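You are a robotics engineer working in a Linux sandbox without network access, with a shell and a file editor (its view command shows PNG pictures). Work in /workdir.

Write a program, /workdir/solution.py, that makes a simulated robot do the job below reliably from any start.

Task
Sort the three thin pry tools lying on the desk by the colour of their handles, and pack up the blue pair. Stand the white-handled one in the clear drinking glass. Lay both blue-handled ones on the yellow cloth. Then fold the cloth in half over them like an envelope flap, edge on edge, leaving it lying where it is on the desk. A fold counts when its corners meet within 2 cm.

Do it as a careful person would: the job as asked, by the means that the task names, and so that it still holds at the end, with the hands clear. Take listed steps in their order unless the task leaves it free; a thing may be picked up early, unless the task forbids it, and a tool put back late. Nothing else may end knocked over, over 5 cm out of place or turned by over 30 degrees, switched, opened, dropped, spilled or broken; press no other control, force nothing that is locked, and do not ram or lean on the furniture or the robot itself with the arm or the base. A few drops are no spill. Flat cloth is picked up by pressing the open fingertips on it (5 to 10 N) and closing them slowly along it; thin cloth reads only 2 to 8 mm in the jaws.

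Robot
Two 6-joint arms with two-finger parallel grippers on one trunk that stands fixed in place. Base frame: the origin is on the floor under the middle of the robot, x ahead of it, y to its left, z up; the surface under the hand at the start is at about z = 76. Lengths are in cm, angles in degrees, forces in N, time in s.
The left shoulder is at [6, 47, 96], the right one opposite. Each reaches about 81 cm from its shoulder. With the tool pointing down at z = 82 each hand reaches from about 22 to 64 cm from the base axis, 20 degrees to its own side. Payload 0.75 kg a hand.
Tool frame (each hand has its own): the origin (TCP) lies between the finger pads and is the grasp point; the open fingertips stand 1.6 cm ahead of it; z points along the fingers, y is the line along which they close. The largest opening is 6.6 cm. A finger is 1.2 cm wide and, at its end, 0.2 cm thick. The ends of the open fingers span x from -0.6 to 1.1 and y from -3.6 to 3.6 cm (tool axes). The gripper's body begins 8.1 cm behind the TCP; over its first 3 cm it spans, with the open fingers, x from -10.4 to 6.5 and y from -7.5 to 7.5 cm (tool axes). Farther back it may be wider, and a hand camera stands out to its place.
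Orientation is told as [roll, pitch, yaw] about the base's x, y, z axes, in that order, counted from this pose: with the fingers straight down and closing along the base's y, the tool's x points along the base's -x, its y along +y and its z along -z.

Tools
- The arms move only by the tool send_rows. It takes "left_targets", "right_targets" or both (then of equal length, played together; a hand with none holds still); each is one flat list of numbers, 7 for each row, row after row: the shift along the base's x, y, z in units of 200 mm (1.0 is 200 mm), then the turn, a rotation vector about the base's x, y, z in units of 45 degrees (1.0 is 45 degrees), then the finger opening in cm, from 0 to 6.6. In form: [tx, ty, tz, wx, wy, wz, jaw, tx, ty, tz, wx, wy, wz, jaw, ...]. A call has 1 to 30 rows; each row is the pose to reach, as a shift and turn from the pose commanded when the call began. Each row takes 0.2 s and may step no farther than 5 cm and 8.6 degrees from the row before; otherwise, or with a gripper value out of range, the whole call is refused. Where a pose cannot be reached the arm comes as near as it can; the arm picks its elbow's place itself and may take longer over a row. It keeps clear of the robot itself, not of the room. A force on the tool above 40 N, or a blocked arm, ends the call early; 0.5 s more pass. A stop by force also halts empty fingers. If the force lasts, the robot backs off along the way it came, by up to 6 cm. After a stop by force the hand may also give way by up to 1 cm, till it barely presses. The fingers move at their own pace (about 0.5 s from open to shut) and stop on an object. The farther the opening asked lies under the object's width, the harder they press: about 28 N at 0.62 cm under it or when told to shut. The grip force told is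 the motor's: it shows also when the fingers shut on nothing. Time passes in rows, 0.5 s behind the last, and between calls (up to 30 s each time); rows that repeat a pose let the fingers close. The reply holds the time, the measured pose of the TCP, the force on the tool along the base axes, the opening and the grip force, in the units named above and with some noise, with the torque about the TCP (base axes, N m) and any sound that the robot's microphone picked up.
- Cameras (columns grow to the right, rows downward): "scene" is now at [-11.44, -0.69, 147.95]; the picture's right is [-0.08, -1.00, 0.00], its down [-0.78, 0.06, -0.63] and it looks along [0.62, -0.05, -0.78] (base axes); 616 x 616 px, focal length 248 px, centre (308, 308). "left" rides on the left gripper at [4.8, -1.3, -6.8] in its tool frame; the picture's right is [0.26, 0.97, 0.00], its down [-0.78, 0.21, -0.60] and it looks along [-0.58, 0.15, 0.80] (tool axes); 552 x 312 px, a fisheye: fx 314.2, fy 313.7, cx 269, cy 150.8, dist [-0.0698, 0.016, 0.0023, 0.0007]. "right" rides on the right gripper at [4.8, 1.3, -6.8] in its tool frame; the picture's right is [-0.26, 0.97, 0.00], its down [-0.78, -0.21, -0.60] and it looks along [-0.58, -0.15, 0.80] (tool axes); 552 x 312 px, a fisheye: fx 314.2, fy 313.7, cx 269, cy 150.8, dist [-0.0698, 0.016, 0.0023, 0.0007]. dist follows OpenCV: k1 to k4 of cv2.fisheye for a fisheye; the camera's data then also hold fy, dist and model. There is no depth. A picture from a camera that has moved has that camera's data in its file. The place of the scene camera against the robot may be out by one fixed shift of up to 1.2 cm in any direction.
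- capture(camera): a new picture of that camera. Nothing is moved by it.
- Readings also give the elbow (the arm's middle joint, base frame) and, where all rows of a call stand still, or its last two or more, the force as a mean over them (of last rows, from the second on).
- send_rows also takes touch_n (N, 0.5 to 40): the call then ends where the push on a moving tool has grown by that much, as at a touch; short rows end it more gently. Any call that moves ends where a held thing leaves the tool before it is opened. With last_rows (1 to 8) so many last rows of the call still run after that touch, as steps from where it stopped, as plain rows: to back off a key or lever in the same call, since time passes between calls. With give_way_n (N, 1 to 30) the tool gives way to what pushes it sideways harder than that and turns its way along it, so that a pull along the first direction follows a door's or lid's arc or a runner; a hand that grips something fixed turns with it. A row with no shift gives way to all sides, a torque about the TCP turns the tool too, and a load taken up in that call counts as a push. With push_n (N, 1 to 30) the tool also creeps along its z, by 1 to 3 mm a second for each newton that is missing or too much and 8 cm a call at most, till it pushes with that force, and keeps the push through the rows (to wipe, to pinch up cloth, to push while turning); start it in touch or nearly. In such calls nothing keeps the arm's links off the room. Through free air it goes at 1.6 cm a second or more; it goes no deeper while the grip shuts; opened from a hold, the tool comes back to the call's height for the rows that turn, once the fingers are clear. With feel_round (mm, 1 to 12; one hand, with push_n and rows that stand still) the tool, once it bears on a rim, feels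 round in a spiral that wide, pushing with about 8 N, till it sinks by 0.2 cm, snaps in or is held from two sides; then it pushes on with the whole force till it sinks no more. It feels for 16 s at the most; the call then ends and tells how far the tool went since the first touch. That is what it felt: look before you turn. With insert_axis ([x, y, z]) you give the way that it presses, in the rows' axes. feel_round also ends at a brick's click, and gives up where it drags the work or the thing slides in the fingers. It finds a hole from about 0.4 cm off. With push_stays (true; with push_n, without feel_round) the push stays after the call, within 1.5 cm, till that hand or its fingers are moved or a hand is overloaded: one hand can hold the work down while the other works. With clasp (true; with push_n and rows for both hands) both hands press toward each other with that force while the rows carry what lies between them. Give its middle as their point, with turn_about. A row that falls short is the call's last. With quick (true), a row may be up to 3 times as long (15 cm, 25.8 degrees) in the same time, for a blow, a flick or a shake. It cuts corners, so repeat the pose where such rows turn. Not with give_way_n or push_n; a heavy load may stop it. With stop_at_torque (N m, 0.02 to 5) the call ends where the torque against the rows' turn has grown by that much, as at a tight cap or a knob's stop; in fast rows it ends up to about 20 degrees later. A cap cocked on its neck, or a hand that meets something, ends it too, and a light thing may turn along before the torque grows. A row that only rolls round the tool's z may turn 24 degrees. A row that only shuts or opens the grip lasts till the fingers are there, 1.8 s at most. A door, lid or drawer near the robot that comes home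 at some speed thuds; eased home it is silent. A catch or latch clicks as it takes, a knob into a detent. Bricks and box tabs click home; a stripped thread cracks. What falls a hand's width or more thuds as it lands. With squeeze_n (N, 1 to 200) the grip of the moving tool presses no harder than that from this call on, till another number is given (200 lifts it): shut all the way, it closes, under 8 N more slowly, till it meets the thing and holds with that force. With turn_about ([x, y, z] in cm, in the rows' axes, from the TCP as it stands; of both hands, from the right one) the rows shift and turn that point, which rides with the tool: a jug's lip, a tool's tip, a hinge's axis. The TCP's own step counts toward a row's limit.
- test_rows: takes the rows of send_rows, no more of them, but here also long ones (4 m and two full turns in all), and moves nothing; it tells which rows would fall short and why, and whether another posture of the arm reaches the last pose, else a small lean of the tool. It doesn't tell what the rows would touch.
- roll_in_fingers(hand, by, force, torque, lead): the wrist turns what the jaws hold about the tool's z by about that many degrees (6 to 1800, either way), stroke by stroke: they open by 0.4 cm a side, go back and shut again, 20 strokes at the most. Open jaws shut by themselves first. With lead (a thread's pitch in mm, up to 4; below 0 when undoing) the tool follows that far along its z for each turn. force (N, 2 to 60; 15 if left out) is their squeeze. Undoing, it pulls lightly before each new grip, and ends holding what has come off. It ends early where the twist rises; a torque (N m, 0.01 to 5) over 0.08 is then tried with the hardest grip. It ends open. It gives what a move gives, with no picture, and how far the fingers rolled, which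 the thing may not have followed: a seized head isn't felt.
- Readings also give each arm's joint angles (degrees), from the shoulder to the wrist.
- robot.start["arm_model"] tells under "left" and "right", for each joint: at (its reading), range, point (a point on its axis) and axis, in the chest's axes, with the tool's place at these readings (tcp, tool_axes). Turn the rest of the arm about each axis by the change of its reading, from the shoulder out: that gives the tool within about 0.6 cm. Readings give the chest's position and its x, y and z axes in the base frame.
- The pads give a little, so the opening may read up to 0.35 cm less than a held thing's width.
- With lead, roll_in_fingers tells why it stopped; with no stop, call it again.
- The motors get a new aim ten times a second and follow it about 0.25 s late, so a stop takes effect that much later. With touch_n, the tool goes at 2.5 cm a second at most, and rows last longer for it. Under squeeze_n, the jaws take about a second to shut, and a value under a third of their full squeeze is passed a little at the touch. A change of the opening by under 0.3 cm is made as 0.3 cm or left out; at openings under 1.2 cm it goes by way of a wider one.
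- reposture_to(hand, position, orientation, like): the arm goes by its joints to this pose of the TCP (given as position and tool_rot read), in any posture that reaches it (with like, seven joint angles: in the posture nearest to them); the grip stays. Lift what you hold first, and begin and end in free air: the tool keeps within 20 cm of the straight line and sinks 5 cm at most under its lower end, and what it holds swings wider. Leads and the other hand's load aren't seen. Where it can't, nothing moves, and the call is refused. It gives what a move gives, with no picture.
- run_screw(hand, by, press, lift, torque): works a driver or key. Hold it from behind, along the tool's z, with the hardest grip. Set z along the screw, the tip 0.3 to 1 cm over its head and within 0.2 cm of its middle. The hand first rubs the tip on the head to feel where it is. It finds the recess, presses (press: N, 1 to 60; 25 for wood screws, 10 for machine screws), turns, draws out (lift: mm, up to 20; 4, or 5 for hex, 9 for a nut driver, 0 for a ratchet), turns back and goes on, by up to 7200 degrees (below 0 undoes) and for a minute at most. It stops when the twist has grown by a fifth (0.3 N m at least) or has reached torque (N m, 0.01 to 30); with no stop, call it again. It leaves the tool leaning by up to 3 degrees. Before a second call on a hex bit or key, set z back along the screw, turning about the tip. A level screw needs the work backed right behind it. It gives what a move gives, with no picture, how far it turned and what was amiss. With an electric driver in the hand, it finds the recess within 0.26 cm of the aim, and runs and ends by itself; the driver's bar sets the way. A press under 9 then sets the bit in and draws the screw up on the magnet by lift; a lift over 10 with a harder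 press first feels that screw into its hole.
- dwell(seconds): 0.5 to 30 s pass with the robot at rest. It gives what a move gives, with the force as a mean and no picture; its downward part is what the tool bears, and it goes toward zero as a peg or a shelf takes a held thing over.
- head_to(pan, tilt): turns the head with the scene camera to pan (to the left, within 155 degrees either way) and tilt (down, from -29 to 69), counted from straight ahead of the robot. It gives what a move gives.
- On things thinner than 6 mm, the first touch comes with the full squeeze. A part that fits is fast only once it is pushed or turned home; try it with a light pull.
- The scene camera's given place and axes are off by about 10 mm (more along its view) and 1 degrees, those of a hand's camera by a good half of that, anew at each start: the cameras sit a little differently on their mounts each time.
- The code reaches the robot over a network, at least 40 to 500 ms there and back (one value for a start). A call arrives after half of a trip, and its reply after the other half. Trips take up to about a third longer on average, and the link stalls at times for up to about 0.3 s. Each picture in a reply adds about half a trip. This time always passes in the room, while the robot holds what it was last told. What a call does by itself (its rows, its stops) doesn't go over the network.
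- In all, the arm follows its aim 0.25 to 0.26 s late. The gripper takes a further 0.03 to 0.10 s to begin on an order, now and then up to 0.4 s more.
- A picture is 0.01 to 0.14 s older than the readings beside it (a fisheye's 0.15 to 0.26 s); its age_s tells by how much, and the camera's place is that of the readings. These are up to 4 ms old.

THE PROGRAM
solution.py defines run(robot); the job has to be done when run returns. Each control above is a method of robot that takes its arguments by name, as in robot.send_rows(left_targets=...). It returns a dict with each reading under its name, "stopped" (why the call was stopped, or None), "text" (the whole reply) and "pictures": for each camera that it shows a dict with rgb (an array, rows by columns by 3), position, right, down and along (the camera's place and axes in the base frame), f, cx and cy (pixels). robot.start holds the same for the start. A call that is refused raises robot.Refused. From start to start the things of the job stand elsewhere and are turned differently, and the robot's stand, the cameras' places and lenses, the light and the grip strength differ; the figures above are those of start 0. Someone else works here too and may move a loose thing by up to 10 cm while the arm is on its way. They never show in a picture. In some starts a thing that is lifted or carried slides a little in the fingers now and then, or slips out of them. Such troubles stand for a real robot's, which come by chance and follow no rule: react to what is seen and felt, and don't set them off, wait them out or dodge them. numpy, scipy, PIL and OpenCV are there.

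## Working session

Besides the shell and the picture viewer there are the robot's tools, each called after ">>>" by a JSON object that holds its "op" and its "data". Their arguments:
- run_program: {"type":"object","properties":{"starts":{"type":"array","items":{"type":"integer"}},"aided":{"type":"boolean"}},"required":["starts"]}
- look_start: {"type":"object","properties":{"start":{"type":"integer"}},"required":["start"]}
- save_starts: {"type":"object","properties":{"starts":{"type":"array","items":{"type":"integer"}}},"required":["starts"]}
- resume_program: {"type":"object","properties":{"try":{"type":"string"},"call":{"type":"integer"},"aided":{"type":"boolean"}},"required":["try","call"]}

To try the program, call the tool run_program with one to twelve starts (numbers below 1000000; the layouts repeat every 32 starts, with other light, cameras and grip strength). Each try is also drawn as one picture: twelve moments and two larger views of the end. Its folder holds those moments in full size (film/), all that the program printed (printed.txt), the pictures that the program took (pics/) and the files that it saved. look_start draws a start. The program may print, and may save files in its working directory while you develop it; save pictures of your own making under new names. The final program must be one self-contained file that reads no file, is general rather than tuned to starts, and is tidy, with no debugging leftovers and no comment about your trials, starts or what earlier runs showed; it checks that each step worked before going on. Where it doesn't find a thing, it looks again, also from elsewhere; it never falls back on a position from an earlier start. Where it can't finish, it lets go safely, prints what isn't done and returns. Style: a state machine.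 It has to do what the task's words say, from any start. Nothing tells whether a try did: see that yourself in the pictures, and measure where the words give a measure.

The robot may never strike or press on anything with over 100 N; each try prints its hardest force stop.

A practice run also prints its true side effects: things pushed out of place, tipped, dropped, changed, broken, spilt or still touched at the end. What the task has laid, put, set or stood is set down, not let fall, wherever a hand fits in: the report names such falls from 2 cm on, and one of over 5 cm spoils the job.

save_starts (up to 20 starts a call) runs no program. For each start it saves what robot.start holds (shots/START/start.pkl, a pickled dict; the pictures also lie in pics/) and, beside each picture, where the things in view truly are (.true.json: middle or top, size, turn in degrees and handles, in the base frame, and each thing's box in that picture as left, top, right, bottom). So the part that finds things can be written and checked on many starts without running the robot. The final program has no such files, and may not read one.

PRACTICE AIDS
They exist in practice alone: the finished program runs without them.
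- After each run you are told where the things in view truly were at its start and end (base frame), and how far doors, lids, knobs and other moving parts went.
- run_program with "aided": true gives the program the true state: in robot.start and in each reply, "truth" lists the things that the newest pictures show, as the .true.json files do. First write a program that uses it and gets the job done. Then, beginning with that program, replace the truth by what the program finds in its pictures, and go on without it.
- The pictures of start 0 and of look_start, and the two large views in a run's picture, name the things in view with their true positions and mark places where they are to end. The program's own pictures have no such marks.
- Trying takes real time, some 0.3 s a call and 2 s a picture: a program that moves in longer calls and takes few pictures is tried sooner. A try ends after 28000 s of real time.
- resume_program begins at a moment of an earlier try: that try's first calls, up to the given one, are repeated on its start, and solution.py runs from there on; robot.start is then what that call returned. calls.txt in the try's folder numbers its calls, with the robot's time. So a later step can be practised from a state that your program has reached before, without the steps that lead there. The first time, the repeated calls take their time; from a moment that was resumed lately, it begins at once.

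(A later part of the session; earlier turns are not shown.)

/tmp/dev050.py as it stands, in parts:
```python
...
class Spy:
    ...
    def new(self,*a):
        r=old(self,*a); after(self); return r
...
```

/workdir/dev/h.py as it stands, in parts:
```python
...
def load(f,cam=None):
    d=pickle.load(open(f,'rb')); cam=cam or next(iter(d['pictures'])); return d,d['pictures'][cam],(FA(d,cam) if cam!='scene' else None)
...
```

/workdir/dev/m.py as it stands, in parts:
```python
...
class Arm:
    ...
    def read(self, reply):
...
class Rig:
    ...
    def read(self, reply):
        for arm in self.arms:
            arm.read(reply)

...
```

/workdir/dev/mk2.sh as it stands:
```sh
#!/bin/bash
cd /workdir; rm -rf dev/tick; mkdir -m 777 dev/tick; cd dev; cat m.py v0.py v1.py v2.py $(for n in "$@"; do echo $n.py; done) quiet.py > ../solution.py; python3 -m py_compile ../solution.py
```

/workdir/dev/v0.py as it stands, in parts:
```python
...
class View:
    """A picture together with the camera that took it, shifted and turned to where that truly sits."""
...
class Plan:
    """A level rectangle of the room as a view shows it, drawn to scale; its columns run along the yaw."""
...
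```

```bash
cd /workdir; ls runs/053_start820/pics | grep png | tail -16 | tr '\n' ' '; echo; ls runs/053_start818/pics | grep png | tail -20 | tr '\n' ' '; cat dev/v2.py; cat dev/v0.py
```

```text
256_left.png 269_right.png 276_right.png 292_right.png 316_left.png 325_left.png 337_left.png 345_scene.png 348_right.png 355_right.png 372_right.png 395_right.png 402_right.png 412_right.png 418_scene.png 419_scene.png 
182_right.png 188_right.png 218_right.png 230_right.png 232_scene.png 235_right.png 241_right.png 249_right.png 269_right.png 275_right.png 285_right.png 294_scene.png 297_right.png 304_right.png 320_right.png 344_right.png 350_right.png 358_right.png 365_scene.png 366_scene.png 

def find_cloth(view, desk):
    """The corners of the largest solid yellow patch on the desk, counterclockwise, or None."""
    plan = Plan(view, (40.0, 0.0), (60.0, 110.0), desk + CLOTH_THICKNESS, 0.25)
    patch = ndimage.binary_fill_holes(yellow(plan.rgb) & plan.seen)
    disc = cv2.getStructuringElement(cv2.MORPH_ELLIPSE, (plan.cells(2.5) | 1,) * 2)
    parts, count = ndimage.label(cv2.morphologyEx(patch.astype(np.uint8), cv2.MORPH_OPEN, disc))
    best = (None, 0.0)
    for label in range(1, count + 1):
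        points = plan.xy[parts == label].astype(np.float32)
        box = cv2.minAreaRect(points)
        area = len(points) * plan.cell ** 2
        solid = area / max(np.prod(box[1]), 1.0)
        if area > 250.0 and solid > 0.75 and max(box[1]) < 45.0 and area * solid ** 4 > best[1]:
            best = (cv2.boxPoints(box).astype(float), area * solid ** 4)
    return best[0]


def is_square(corners):
    sides = np.linalg.norm(np.roll(corners, 1, axis=0) - corners, axis=1)
    return sides.min() > 0.88 * sides.max()


def trailing_corner(view, middle, ahead, size, desk):
    """The corner of a part-folded cloth that still points out beyond the fold, or None."""
    plan = Plan(view, middle, 0.75 * size, desk + CLOTH_THICKNESS, 0.2, ahead)
    parts, _ = ndimage.label(ndimage.binary_opening(yellow(plan.rgb) & plan.seen, iterations=2))
    near_half = parts[np.abs(plan.across) < size / 4][:, np.abs(plan.along + size / 4) < size / 4]
    if not near_half.any():
        return None
    cloth = parts == 1 + np.argmax(np.bincount(near_half.ravel())[1:])
    rows = np.flatnonzero(cloth.sum(axis=1) > plan.cells(size / 4))
    if len(rows) < plan.cells(size / 2):
        return None
    far = len(plan.along) - 1 - np.argmax(cloth[rows, ::-1], axis=1)
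    tip = int(np.median(np.flatnonzero(far == far.max())))
    if far[tip] - np.percentile(far, 30) < plan.cells(2.5) or min(tip, len(rows) - tip) < plan.cells(3.0):
        return None
    return plan.xy[rows[tip], far[tip]]


def is_folded(view, size, desk):
    """Whether the cloth shows as a plain rectangle of half its size, with no tool and no loose edge on it."""
    corners = find_cloth(view, desk)
    if corners is None:
        return False
    short, long = sorted(np.diff(corners[:3], axis=0), key=length)
    plan = Plan(view, corners.mean(axis=0), (length(long) / 2 - 2.5, length(short) / 2 - 2.5),
                desk + CLOTH_THICKNESS, 0.2, bearing(long))
    shade = ndimage.gaussian_filter(plan.rgb[..., :2].mean(axis=2), (1, 3))
    crease = np.percentile(1.0 - shade / ndimage.grey_closing(shade, size=(plan.cells(1.8), 1)), 99)
    return (abs(length(short) / size - 0.5) < 0.09 and length(long) > 0.9 * size
            and yellow(plan.rgb).mean() > 0.995 and crease < 0.065)


def cloth_corner(view, near, outward, z, half=5.0, by_finger=True):
    """The tip of the cloth farthest along a bearing and the way that it points, or None where it is hidden."""
    plan = Plan(view, near, half, z, 0.05, outward)
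    cloth = ndimage.binary_opening(yellow(plan.rgb) & plan.seen, iterations=2)
    parts, count = ndimage.label(cloth)
    inner = np.bincount(parts[:, plan.along < 0.0].ravel(), minlength=count + 1)[1:]
    if not count or inner.max() * plan.cell ** 2 < 2.0:
        return None
    rows, columns = np.nonzero(parts == 1 + np.argmax(inner))
    tip = columns >= columns.max() - 2
    point = plan.xy[rows[tip], columns[tip]].mean(axis=0) + 0.15 * heading(outward)
    around = Plan(view, point, 0.4, z, 0.05, outward)
    behind = Plan(view, point - 1.2 * heading(outward), 0.35, z, 0.05, outward)
    if (columns.max() > len(plan.along) - 4 or not around.seen.all() or by_finger and finger(around.rgb).mean() > 0.1
            or yellow(behind.rgb).mean() < 0.7):
        return None
    body = plan.xy[rows, columns]
    return point, bearing(point - body[np.linalg.norm(body - point, axis=1) < 3.0].mean(axis=0))


def finger(rgb):
    return dark(rgb) & (rgb[..., 1] < 1.25 * rgb[..., 0] + 8.0)


# ---------------------------------------------------------------- pictures

def balanced(rgb):
    """The picture with its colour cast taken out, judged by its brightest pale parts."""
    low, high = rgb.min(axis=-1), rgb.max(axis=-1)
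    pale = (low > 0.7 * high) & (high > 120.0)
    if pale.mean() < 0.02:
        return rgb
    white = np.median(rgb[pale & (low >= np.median(low[pale]))], axis=0)
    return rgb * (white.mean() / white)


class View:
    """A picture together with the camera that took it, shifted and turned to where that truly sits."""

    def __init__(self, picture, shift=0.0, turn=np.eye(3)):
        self.rgb = balanced(np.asarray(picture["rgb"], np.float32))
        self.origin = np.array(picture["position"], float) + shift
        self.axes = turn @ np.array([picture[key] for key in ("right", "down", "along")], float)
        self.focal = np.array([picture["f"], picture.get("fy", picture["f"])])
        self.centre = np.array([picture["cx"], picture["cy"]])
        self.dist = picture.get("dist")

    def pixels(self, points):
        local = (np.asarray(points, float) - self.origin) @ self.axes.T
        if self.dist is None:
            scale = 1.0 / np.maximum(local[..., 2], 1e-3)
        else:
            radius = np.hypot(local[..., 0], local[..., 1]) + 1e-9
            angle = np.minimum(np.arctan2(radius, local[..., 2]), 1.5)
            scale = angle * np.polyval([*self.dist[::-1], 1.0], angle ** 2) / radius
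        return local[..., :2] * scale[..., None] * self.focal + self.centre

    def sample(self, points):
        """The colours at a grid of points in the room, and which of the points are in the picture."""
        pixels = self.pixels(points).astype(np.float32)
        inside = np.all((pixels >= 0) & (pixels <= np.array(self.rgb.shape[1::-1]) - 1), axis=-1)
        return cv2.remap(self.rgb, pixels, None, cv2.INTER_LINEAR, borderMode=cv2.BORDER_REPLICATE), inside


class Plan:
    """A level rectangle of the room as a view shows it, drawn to scale; its columns run along the yaw."""

    def __init__(self, view, centre, half, z, cell, yaw=0.0):
        self.cell = cell
        self.along, self.across = (np.arange(-round(h / cell), round(h / cell) + 1) * cell
                                   for h in np.broadcast_to(half, 2))
        self.xy = (np.asarray(centre[:2]) + self.along[None, :, None] * heading(yaw)
                   + self.across[:, None, None] * heading(yaw + 90.0))
        self.rgb, self.seen = view.sample(np.dstack([self.xy, np.full(self.xy.shape[:2], z)]))

    def cells(self, cm):
        return max(1, int(round(cm / self.cell)))

    def blur(self, image, cm):
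        return cv2.GaussianBlur(image, (0, 0), cm / self.cell)


def yellow(rgb):
    red, green, blue = np.moveaxis(rgb, -1, 0)
    return (red > 70) & (green < 1.1 * red) & (green > 0.58 * red) & (blue < 0.58 * green)


def blueness(rgb):
    red, green, blue = np.moveaxis(rgb, -1, 0)
    return np.minimum(blue - red, 3.0 * (blue - 0.85 * green)) / (blue + 25.0)


def dark(rgb):
    return rgb.max(axis=-1) < 75


def camera_shift(view, arm):
    """How far a hand's camera sits from its given place, in the tool frame, judged by the fingertips."""
    brightness = cv2.GaussianBlur(view.rgb[..., :2].max(axis=-1), (0, 0), 0.8)
    tips, found = [], []
    for side in (-1.0, 1.0):
        tip = arm.tcp + arm.axes @ [0.4, side * (arm.gap / 2 + 0.05), FINGERTIP[2]]
        expected = view.pixels(tip)
        outward = view.pixels(tip + arm.axes @ [0.3, -0.1 * side, 0.3]) - expected
        rows, columns = np.indices(brightness.shape)
        window = np.hypot(columns - expected[0], rows - expected[1]) < 80
        finger, ground = np.percentile(brightness[window], [4, 70])
        parts, _ = ndimage.label(ndimage.binary_opening(brightness < 0.6 * finger + 0.4 * ground))
        shape = np.isin(parts, [p for p in np.unique(parts[-1]) if p]) & window
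        if ground < finger + 50 or not shape.any():
            return None
        points = np.argwhere(shape)[:, ::-1]
        apex = points[np.argmax(points @ outward)]
        if not 0.03 < shape[np.hypot(columns - apex[0], rows - apex[1]) < 14].mean() < 0.36:
            return None
        tips.append(tip)
        found.append(apex + outward / length(outward))
    fit = optimize.least_squares(lambda s: (view.pixels(np.array(tips) - arm.axes @ s) - found).ravel(), np.zeros(3))
    return fit.x if np.abs(fit.fun).max() < 4.0 and length(fit.x) < 3.0 else None
```

View /workdir/runs/053_start820/film.png

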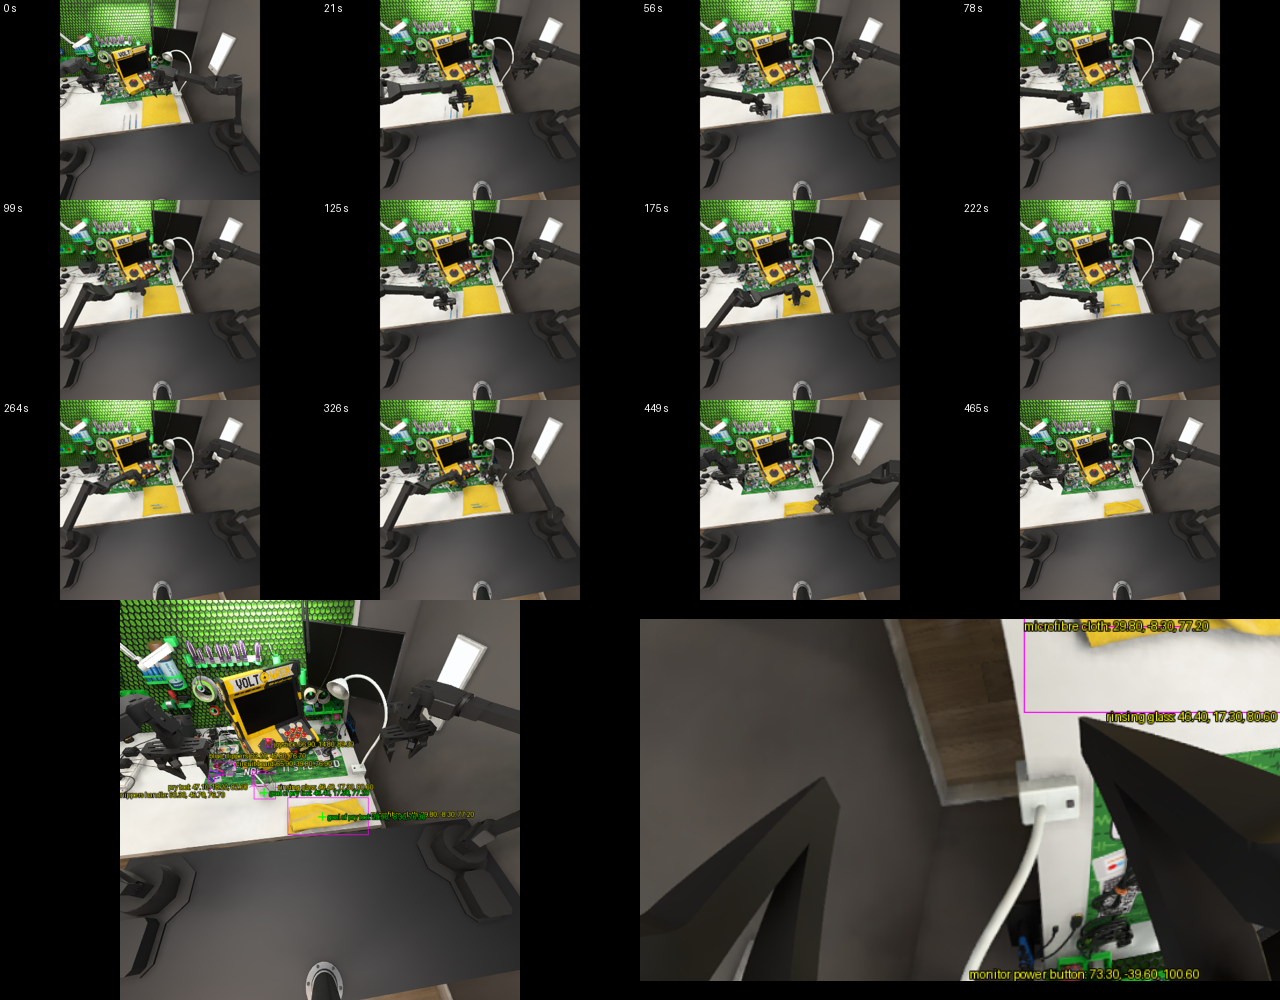

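```bash
cd /workdir; cat > dev/pv.py <<'P'
"usage: pv.py RUNDIR COLS n1 n2 ... : montage; scene pictures as plan views round the cloth"
import sys,json,glob,numpy as np,cv2
from PIL import Image,ImageDraw
src=open('/workdir/dev/m.py').read()+open('/workdir/dev/v0.py').read(); exec(src)
d=sys.argv[1]; cols=int(sys.argv[2]); T=[]
one=int(d.rstrip('/').split('start')[-1])%32 in (11,18)
for n in sys.argv[3:]:
    f=glob.glob(f'{d}/pics/{int(n):03d}_*.png')[0]; im=Image.open(f).convert('RGB')
    if 'scene' in f:
        j=json.load(open(f[:-4]+'.json')); j['rgb']=np.array(im)
        p=Plan(View(j),(44.5,-61.9) if one else (38,-7.3),(21.9,27.5),76.4,0.1,-45. if one else 0.)
        im=Image.fromarray(np.clip(p.rgb,0,255).astype(np.uint8).transpose(1,0,2)[::-1,::-1]).resize((392,312))
    ImageDraw.Draw(im).text((3,3),f.split('/')[-1],fill=(255,0,0)); T.append(im)
rows=[T[i:i+cols] for i in range(0,len(T),cols)]
m=Image.new('RGB',(max(sum(t.width for t in r) for r in rows),312*len(rows)))
for i,r in enumerate(rows):
    x=0
    for t in r: m.paste(t,(x,312*i)); x+=t.width
m.save('/workdir/dev/a.png')
P
python3 dev/pv.py runs/053_start820 3 292 316 325 337 345 348 355 372 418
```

```text
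(no output)
```

View /workdir/dev/a.png

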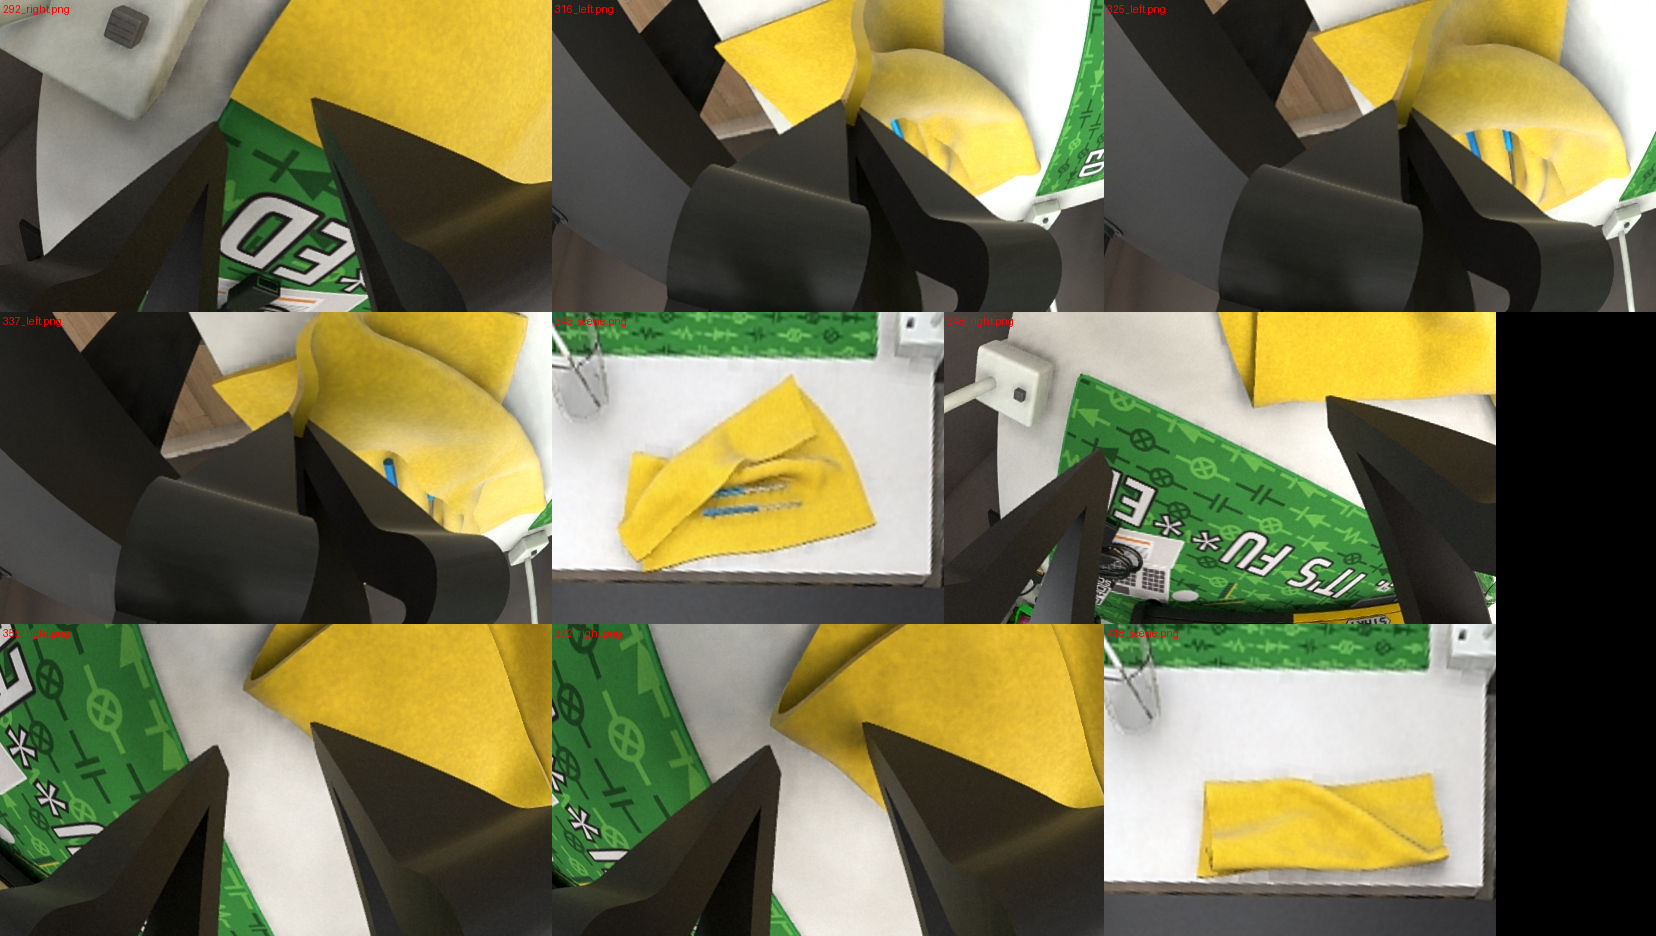

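```bash
cd /workdir; for d in runs/0[2-5]*_start*; do cat $d/printed.txt $d/log.txt 2>/dev/null | grep -ho "[a-z_]*: [^:]*: the held thing left the tool\|[a-z_]*: the tool is not in the fingers\|[a-z_]*: a corner of the cloth is not in the fingers\|[a-z_]*: the fingers missed the cloth" | sort -u | sed "s#^#$(basename $d) #"; done | sed 's/: the held thing left the tool//; s/stopped in //' ; ls -d runs/0[3-5]*_start* | wc -l; python3 dev/pv.py runs/053_start818 3 269 275 285 294 304 344 350 358 365
```

```text
022_start11 etback: row 4 (right hand)
023_start19 etback: row 7 (right hand)
023_start2 etback: row 5 (right hand)
023_start33 etback: row 6 (right hand)
026_start3 carry_flap: row 30 (right hand)
029_start11 pinch_corners: the fingers missed the cloth
035_start117 pick_white: row 4 (left hand)
035_start117 stand_white: row 5 (left hand)
035_start16 lay_blue: row 1 (left hand)
037_start11 carry_flap: row 1 (right hand)
040_start114 stand_white: row 7 (right hand)
042_start31 pick_white: the tool is not in the fingers
043_start307 raise_white: row 6 (left hand)
045_start277 raise_white: row 6 (left hand)
048_start504 pick_white: row 4 (left hand)
048_start511 raise_white: row 8 (left hand)
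050_start661 pick_white: row 4 (left hand)
053_start820 carry_flap: row 17 (right hand)
177
```

View /workdir/dev/a.png

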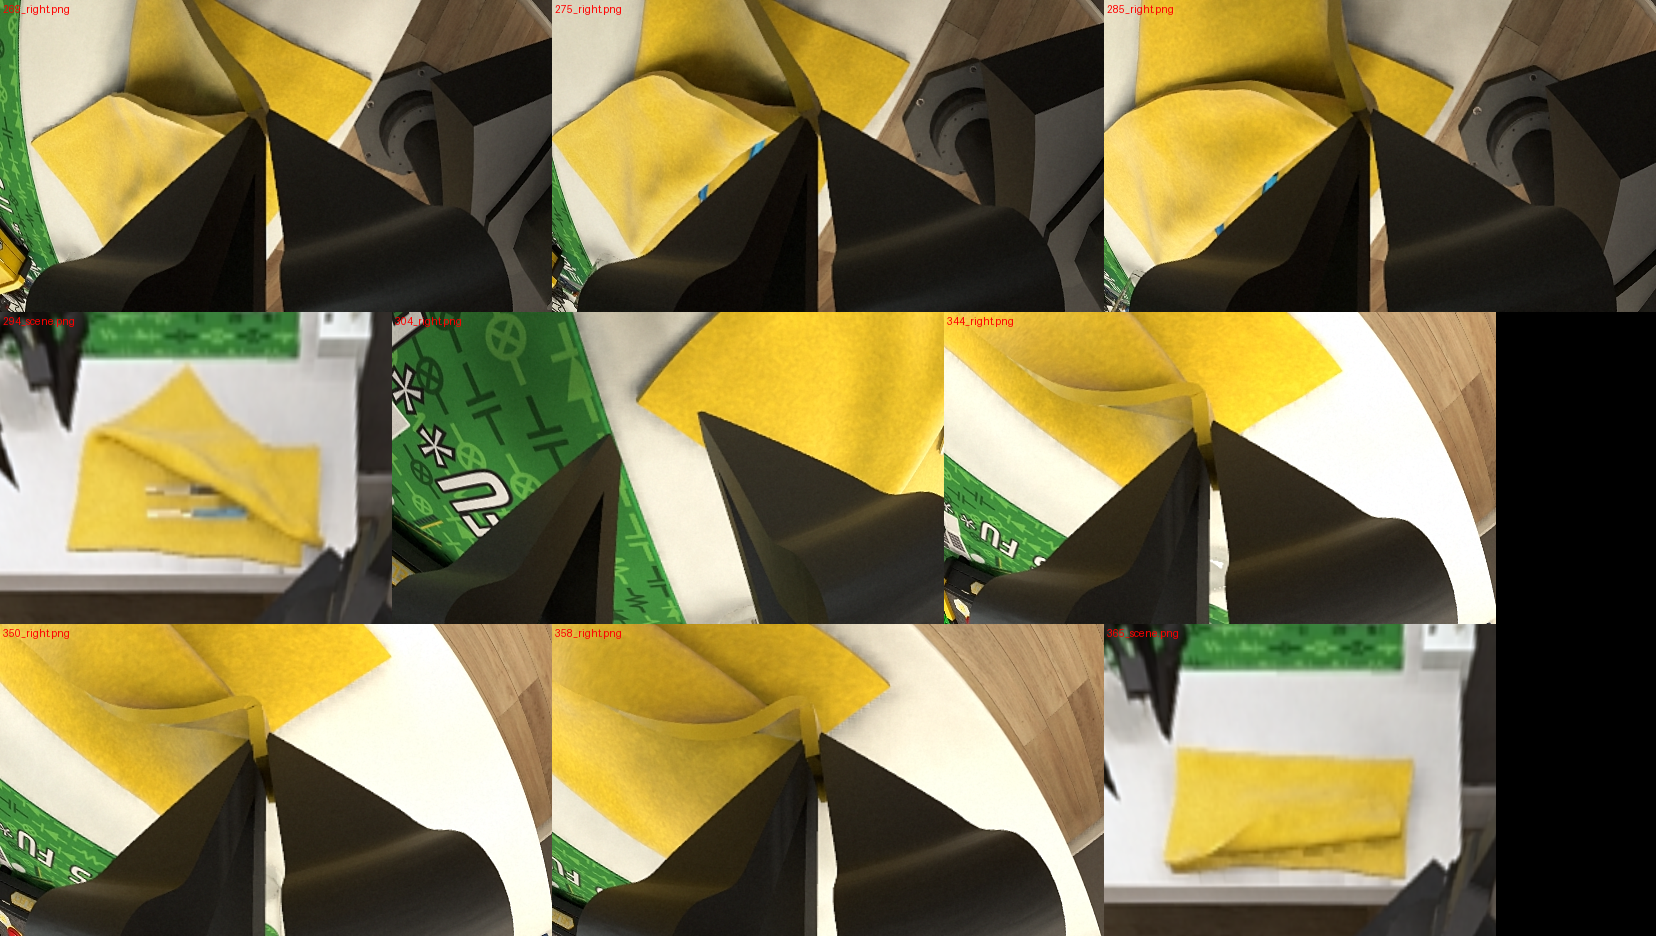

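```bash
cd /workdir; python3 - <<'P'
import glob,os
from PIL import Image,ImageDraw
T=[]
for d in sorted(glob.glob('runs/053_start*')):
    if int(d[-3:])%32 in (11,18): continue
    fs=sorted(glob.glob(d+'/pics/*.png'))
    sc=[i for i,f in enumerate(fs) if 'scene' in f and int(os.path.basename(f)[:3])>100][0]
    R=[f for f in fs[sc:] if 'right' in f]
    im=Image.open(R[2]).crop((150,40,390,200)).resize((360,240)); ImageDraw.Draw(im).text((3,3),d[-3:]+' '+os.path.basename(R[2]),fill=(255,0,0)); T.append(im)
m=Image.new('RGB',(360*5,480))
for i,t in enumerate(T): m.paste(t,(360*(i%5),240*(i//5)))
m.save('dev/a.png')
P
grep -n capture runs/053_start820/calls.txt | tail -14 | tr '\n' ';'; sed -n 255,285p runs/053_start820/calls.txt | tr '\n' ';'
```

```text
242:242 289.4 s capture;257:257 301.8 s capture;278:278 346.5 s capture;287:287 353.8 s capture;298:298 362.9 s capture;306:306 377.6 s capture;309:309 381.7 s capture;316:316 389.2 s capture;332:332 403.1 s capture;354:354 438.8 s capture;361:361 444.3 s capture;370:370 451.5 s capture;376:376 463.6 s capture;377:377 464.0 s capture;255 300.8 s send_rows;256 301.7 s send_rows;257 301.8 s capture;258 303.0 s send_rows;259 304.3 s send_rows;260 305.6 s send_rows;261 306.8 s send_rows;262 308.1 s send_rows;263 309.4 s send_rows;264 310.7 s send_rows;265 311.9 s send_rows;266 313.2 s send_rows;267 326.1 s send_rows;268 326.9 s send_rows;269 328.3 s send_rows;270 329.2 s send_rows;271 330.1 s send_rows;272 334.4 s send_rows;273 335.5 s send_rows;274 337.2 s send_rows;275 344.0 s send_rows;276 345.4 s send_rows;277 346.3 s send_rows;278 346.5 s capture;279 347.5 s send_rows;280 348.4 s send_rows;281 349.2 s send_rows;282 350.1 s send_rows;283 351.0 s send_rows;284 351.9 s send_rows;285 352.7 s send_rows;
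```

View /workdir/dev/a.png

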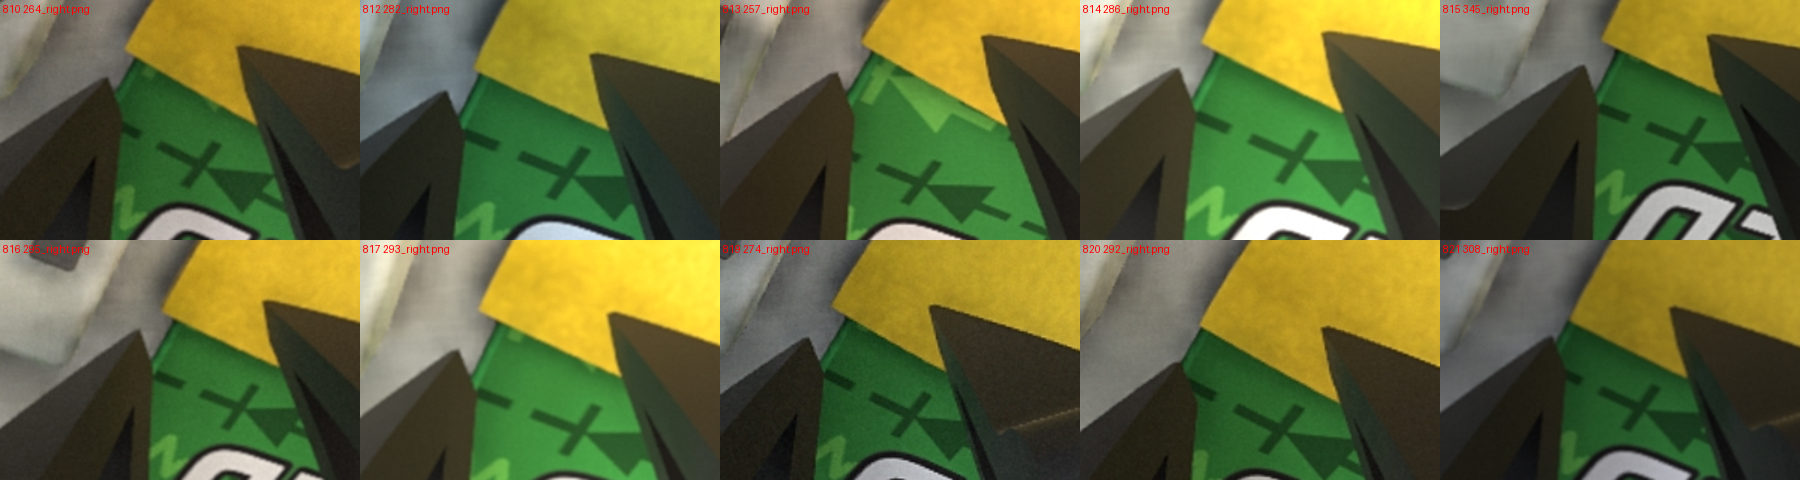

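```bash
cd /workdir; cat > dev/pw.py <<'P'
"usage: pw.py COLS rundirs... : plan views of the last scene pictures of one-hand folds (after first corner, end)"
import sys,json,glob,os,pickle,numpy as np,cv2
from PIL import Image,ImageDraw
exec(open('/workdir/dev/m.py').read()+open('/workdir/dev/v0.py').read()+open('/workdir/dev/v1.py').read()+open('/workdir/dev/v2.py').read())
cols=int(sys.argv[1]); T=[]
for d in sys.argv[2:]:
    one=int(d.rstrip('/').split('start')[-1])%32 in (11,18)
    caps=sorted(glob.glob(d+'/cap_*checkcloth_scene.pkl'))
    if caps: P=[pickle.load(open(c,'rb'))['pictures']['scene'] for c in caps[1:]]
    else:
        fs=[f for f in sorted(glob.glob(d+'/pics/*scene.png')) if int(os.path.basename(f)[:3])>100][1:-1]
        P=[{**json.load(open(f[:-4]+'.json')),'rgb':np.array(Image.open(f).convert('RGB'))} for f in fs]
    for j in (P[0],P[-1]) if P else ():
        p=Plan(View(j),(42.5,-59.9) if one else (37,-7.3),(18,22),76.4,0.15,-45. if one else 0.)
        im=Image.fromarray(np.clip(p.rgb,0,255).astype(np.uint8).transpose(1,0,2)[::-1,::-1])
        ImageDraw.Draw(im).text((3,3),d.rstrip('/').split('/')[-1],fill=(255,0,0)); T.append(im)
w,h=T[0].size; m=Image.new('RGB',(w*cols,h*((len(T)+cols-1)//cols)))
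for i,t in enumerate(T): m.paste(t,(w*(i%cols),h*(i//cols)))
m.save('/workdir/dev/a.png')
P
L=""; for d in runs/04[1-9]_start* runs/053_start*; do s=${d##*start}; m=$((s%32)); if [ $m = 11 -o $m = 18 ] && [ -z "$(grep -l STOP $d/log.txt 2>/dev/null)" ]; then L="$L $d"; fi; done; echo $L; python3 dev/pw.py 6 $L; for d in $L; do [ -f $d/log.txt ] && echo "$(basename $d) $(tr '\n' ' ' < $d/log.txt | tr -s ' ' | grep -o 'g0.*' | sed 's/\[ /[/g; s/ \]/]/g; s/drag \[[^]]*\] \[[^]]*\]//g; s/arch \[[^]]*\]//g; s/terr \[[^]]*\]//g' | cut -c1-330)"; done
```

```text
runs/041_start107 runs/041_start11 runs/041_start114 runs/041_start146 runs/041_start178 runs/041_start18 runs/041_start43 runs/041_start50 runs/041_start75 runs/041_start82 runs/042_start18 runs/042_start50 runs/043_start306 runs/047_start306 runs/047_start331 runs/047_start338 runs/047_start363 runs/047_start370 runs/047_start395 runs/047_start402 runs/047_start434 runs/053_start811 runs/053_start818
041_start107 g0.58/-4/0.7 held [26.6 -14.9 0.2] [2.4 -0.6 3.2] lag 0.0 LAID [26.6 -14.9 0.2] [2.1 -3.8 2.] 30.4 4.8  z 77.1 78.5 g0.49/41/0.0 held [0.7 -1.7 2.9] [-0.7 -0.3 0.8] lag -0.4 LAID [-0.8 -0.6 1.1] [-0.7 -0.3 0.8] 1.5 1.1  Done. fmax 8.3 
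041_start11 g0.15/-4/0.7 held [26. -15. 0.2] [2.4 -1.2 3.2] lag -0.0 LAID [26. -15. 0.2] [1.8 -3.6 1.6] 30.0 4.3  z 77.0 78.4 g0.5/41/0.0 held [1. -1.6 2.7] [-0.5 -0.2 0.6] lag -0.5 LAID [-0.5 -0.5 0.7] [-0.5 -0.2 0.6] 1.0 0.8  Done. fmax 8.7 
041_start114 g0.5/-1/0.7 held [24.9 -16.1 0.2] [2.5 0.6 2.6] lag 0.0 LAID [24.9 -16.1 0.2] [0.8 -1.5 1.4] 29.6 2.2  z 77.2 78.7 g0.42/44/0.0 held [2.1 -1.1 2.8] [-0.5 0.9 0.6] lag -0.1 LAID [1.3 0.5 0.8] [-0.5 0.9 0.6] 1.6 1.2  Done. fmax 7.7 
041_start146 g0.54/-3/0.7 land_flap: a corner slipped out of the fingers z 77.0 78.5 g0.51/42/0.0 held [2. -0.2 2.6] [10.8 3.2 0.9] lag -0.0 LAID [2.1 1.2 1.6] [10.9 3.1 0.9] 2.9 11.4  Not done: fold the cloth fmax 8.7 
041_start178 g0.46/-0/0.7 held [25.2 -15.5 0.2] [2.6 0.4 2.] lag 0.1 LAID [25.2 -15.5 0.2] [0.3 -1.1 1.9] 29.6 2.2  z 77.2 78.8 g0.53/45/0.0 held [2.3 -1.1 2.9] [-2.2 2.3 -0.1] lag 0.0 LAID [1.2 1.5 1.] [-2.2 2.3 -0.1] 2.2 3.2  Done. fmax 8.5 
041_start18 g0.39/-0/0.7 held [24.9 -16. 0.2] [2.5 0.4 2.3] lag 0.2 LAID [25. -15.9 0.2] [0. -0.8 1.9] 29.6 2.1  z 77.2 78.9 g0.51/45/0.0 held [2.1 -1.6 2.7] [-1.1 1.2 0.6] lag -0.1 LAID [1. 0.8 1.2] [-1.1 1.3 0.6] 1.8 1.8  Done. fmax 8.1 
041_start43 g0.73/-1/0.7 held [25.8 -15.8 0.2] [2.6 -1. 3.] lag 0.2 LAID [25.8 -15.8 0.2] [1.7 -3.7 1.4] 30.3 4.3  z 77.0 78.2 g0.44/44/0.0 held [0.6 -1.5 2.6] [-0.7 -0.2 0.7] lag -0.1 LAID [-0.8 -0.4 0.7] [-0.7 -0.2 0.7] 1.1 1.0  Done. fmax 8.0 
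041_start50 g0.45/-1/0.7 held [25.2 -16.1 0.2] [2.2 0.1 3.] lag -0.1 LAID [25.3 -16.1 0.2] [1.1 -1.6 2.5] 30.0 3.2  z 77.3 78.7 g0.51/44/0.0 held [2. -0.9 2.9] [-2.2 1.9 -0.1] lag -0.8 LAID [1.1 1.7 0.3] [-2.2 1.9 -0.1] 2.1 2.9  Done. fmax 8.4 
041_start75 g0.57/-2/0.7 held [26. -14.8 0.2] [2.8 -1.1 3.] lag 0.1 LAID [26. -14.8 0.2] [1.8 -3.2 1.8] 29.9 4.1  z 77.1 78.5 g0.24/43/0.0 held [1. -1.6 3.] [0.1 -0.2 0.6] lag -0.5 LAID [-0.5 -0.5 0.7] [0.1 -0.2 0.6] 1.0 0.6  Done. fmax 8.4 
041_start82 
042_start18 
042_start50 g0.45/-2/0.7 held [25.4 -16.8 0.2] [3. -0.3 1.8] lag 0.2 LAID [25.4 -16.8 0.2] [1.4 -4.5 1.6] 30.4 5.0  z 77.4 78.0 g0.5/43/0.0 held [1.2 -1.3 3.] [-1.2 1.2 0.9] lag -0.1 LAID [-0. 0.4 1.2] [-1.2 1.3 0.9] 1.3 2.0  Done. fmax 8.5 
047_start306 g0.57/0/0.7  held [25.3 -16.5 0.2] [3.3 -0.2 3.1] tip [0.9 -1.4] LAID [25.3 -16.4 0.2] [2. -4.4 1.7] 30.2 5.1  g0.5/0/0.0  held [1.4 -1.1 2.8] [-0.4 0.5 0.5] tip [-0.3 -0.2] LAID [0.4 0.2 0.8] [-0.4 0.4 0.5] 0.9 0.8  Done. fmax 8.1 
047_start331 g0.21/0/0.7  held [26.1 -16.3 0.2] [3.1 -1.2 3.4] tip [0.9 -1.9] LAID [26.1 -16.3 0.2] [2.8 -5.6 1.3] 30.8 6.4  g0.57/0/0.0  held [0.8 -1.9 2.9] [-0. -0.5 0.6] tip [-0.5 -0.6] LAID [-0.7 -0.8 1.2] [-0.1 -0.4 0.6] 1.6 0.7  Done. fmax 8.2 
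047_start338 g0.6/0/0.7  held [25. -17.1 0.2] [3. 0.1 3.] tip [0.9 -1.4] LAID [25. -17.1 0.2] [2. -3.9 1.6] 30.3 4.6  g0.59/0/0.0  held [1.7 -1.7 2.8] [-0.4 0.8 0.5] tip [-0.7 -0.7] LAID [0.6 0.4 0.7] [-0.4 0.8 0.5] 1.0 1.0  Done. fmax 8.5 
047_start363 g0.24/0/0.7  held [25.9 -16.6 0.2] [3.1 -1.9 3.] tip [1.3 -2.] LAID [25.9 -16.6 0.2] [1.7 -5. 1.5] 30.7 5.5  g0.29/0/0.0  held [0.6 -2. 2.8] [-0.3 -0.8 0.7] tip [-0.6 -0.6] LAID [-1. -1. 1.1] [-0.4 -0.9 0.7] 1.8 1.2  Done. fmax 8.6 
047_start370 g0.45/0/0.7  held [25. -16.6 0.2] [3.3 0.1 2.] tip [1.2 -1.3] LAID [25. -16.6 0.2] [1.4 -2.8 1.8] 30.0 3.6  g0.46/0/0.0  held [1.1 -1.1 2.8] [-1.3 1.1 0.7] tip [-0.4 -0.3] LAID [0.3 0.4 0.8] [-1.3 1. 0.7] 0.9 1.8  Done. fmax 8.0 
047_start395 g0.24/0/0.7  held [26.5 -15.4 0.2] [3. -1.7 3.] tip [1.2 -1.8] LAID [26.5 -15.4 0.2] [2.7 -5.5 1.6] 30.7 6.3  g0.53/0/0.0  held [0.7 -1.9 2.8] [-1.2 -0.2 0.6] tip [-0.4 -0.5] LAID [-1.3 -0.3 0.7] [-1.3 -0.2 0.6] 1.5 1.4  Done. fmax 8.4 
047_start402 g0.56/0/0.7  held [25.1 -15.4 0.2] [2.8 -0.3 2.7] tip [0.9 -1.3] LAID [25.1 -15.4 0.2] [1.2 -3.3 1.3] 29.4 3.8  g0.49/0/0.0  held [1.1 -1.2 2.9] [10.6 3.1 1.] tip [-0.4 -0.3] LAID [0.4 0.7 1.5] [10.8 3.2 1.] 1.7 11.3  Done. fmax 8.2 
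047_start434 g0.27/0/0.7  held [25.3 -15.9 0.2] [3. -0.2 1.9] tip [1.2 -1.3] LAID [25.3 -15.9 0.2] [1.3 -3.4 1.9] 29.8 4.1  g0.52/0/0.0  held [1.2 -1.4 3.] [-1.5 1. 0.7] tip [-0.5 -0.4] LAID [-0.1 0.3 1.1] [-1.4 1. 0.7] 1.1 1.9  Done. fmax 8.1 
```

View /workdir/dev/a.png

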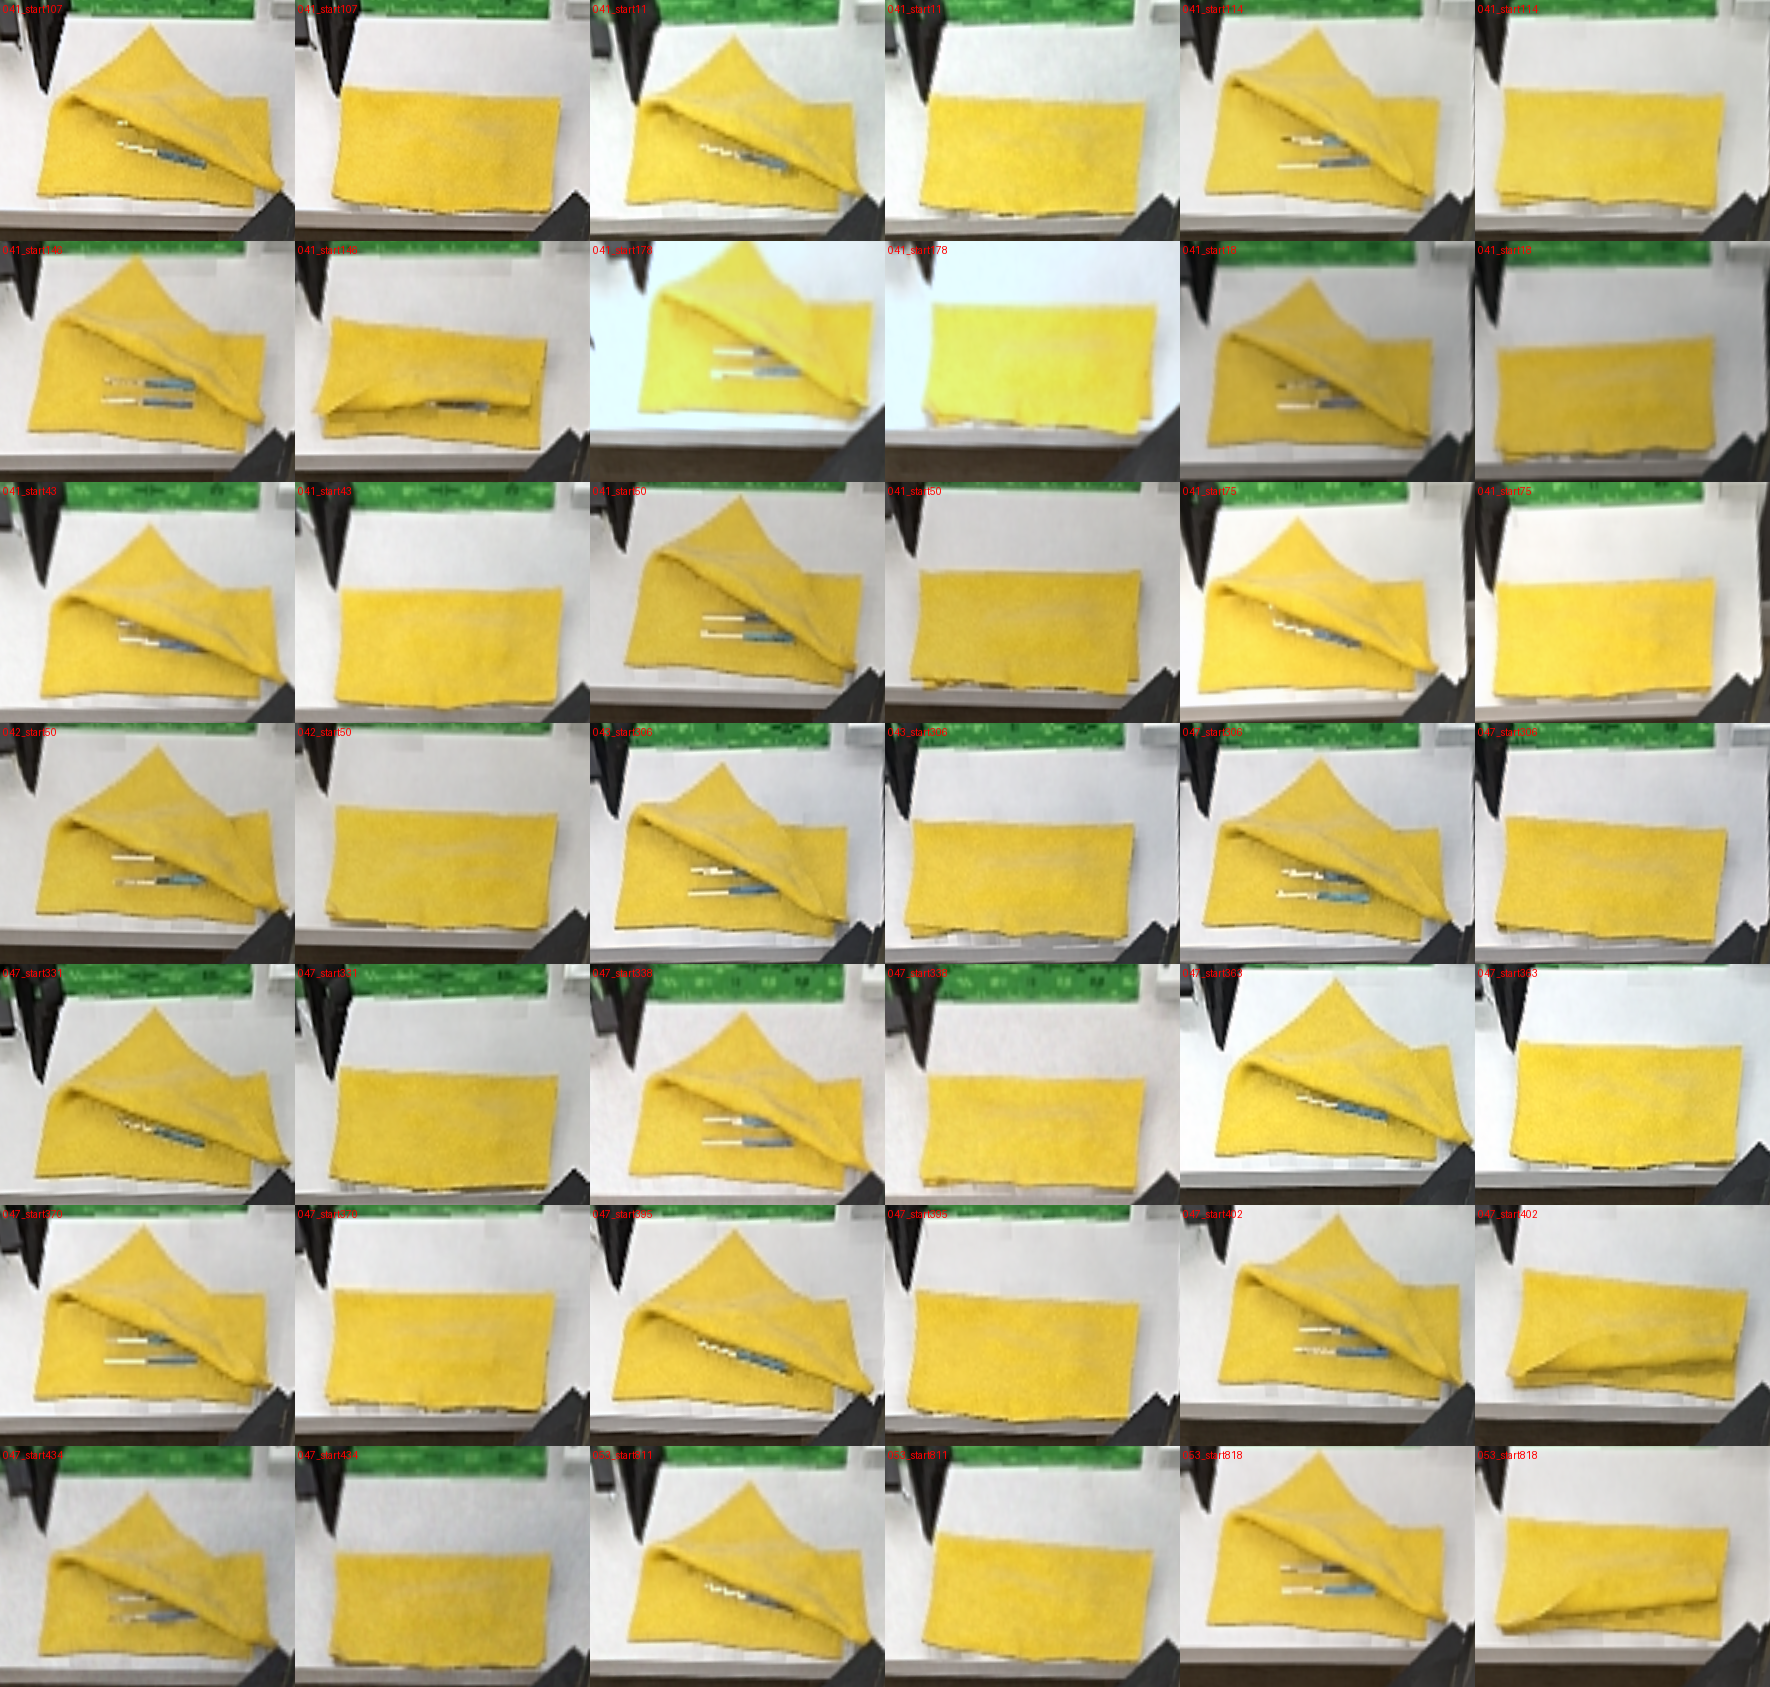

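```bash
cd /workdir
for d in runs/053_start818 runs/047_start402 runs/047_start434 runs/047_start370 runs/041_start146 runs/053_start811; do echo $d; python3 - $d <<'P'
import sys,glob,os
d=sys.argv[1]; calls=[l.split() for l in open(d+'/calls.txt') if l[0].isdigit() or l.strip()[0].isdigit()]
caps=[c[0] for c in calls if c[-1]=='capture']
names=sorted(glob.glob(d+'/cap_*.pkl'))
if names: print([(caps[i],os.path.basename(n)) for i,n in enumerate(names) if 'checkcloth' in n], len(caps),len(names))
else: print(caps[-12:])
P
done; ls shots | head -40 | tr '\n' ' '; cat dev/quiet.py
```

```text
runs/053_start818
['236', '242', '252', '260', '263', '270', '285', '307', '313', '321', '327', '328']
runs/047_start402
[('204', 'cap_27_checkcloth_scene.pkl'), ('276', 'cap_40_checkcloth_scene.pkl'), ('349', 'cap_53_checkcloth_scene.pkl')] 55 55
runs/047_start434
[('191', 'cap_24_checkcloth_scene.pkl'), ('256', 'cap_37_checkcloth_scene.pkl'), ('319', 'cap_50_checkcloth_scene.pkl')] 52 52
runs/047_start370
[('187', 'cap_24_checkcloth_scene.pkl'), ('261', 'cap_37_checkcloth_scene.pkl'), ('327', 'cap_50_checkcloth_scene.pkl')] 52 52
runs/041_start146
[('189', 'cap_24_checkcloth_scene.pkl'), ('255', 'cap_34_checkcloth_scene.pkl'), ('326', 'cap_46_checkcloth_scene.pkl')] 47 47
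runs/053_start811
['254', '263', '273', '281', '284', '291', '305', '329', '336', '343', '350', '351']
0 1 10 11 12 13 14 15 16 17 18 19 2 20 200 201 202 203 204 205 206 207 208 209 21 210 211 212 213 214 215 216 217 218 219 22 23 24 25 26 
_run=run
def run(robot):
    import sys,traceback
    with open('log.txt','w') as f:
        o=sys.stdout; sys.stdout=f
        try: _run(robot)
        except Exception as e: print('CRASH',repr(e)[:120],[(t.name,t.lineno) for t in traceback.extract_tb(e.__traceback__)][1:])
        finally: sys.stdout=o
```

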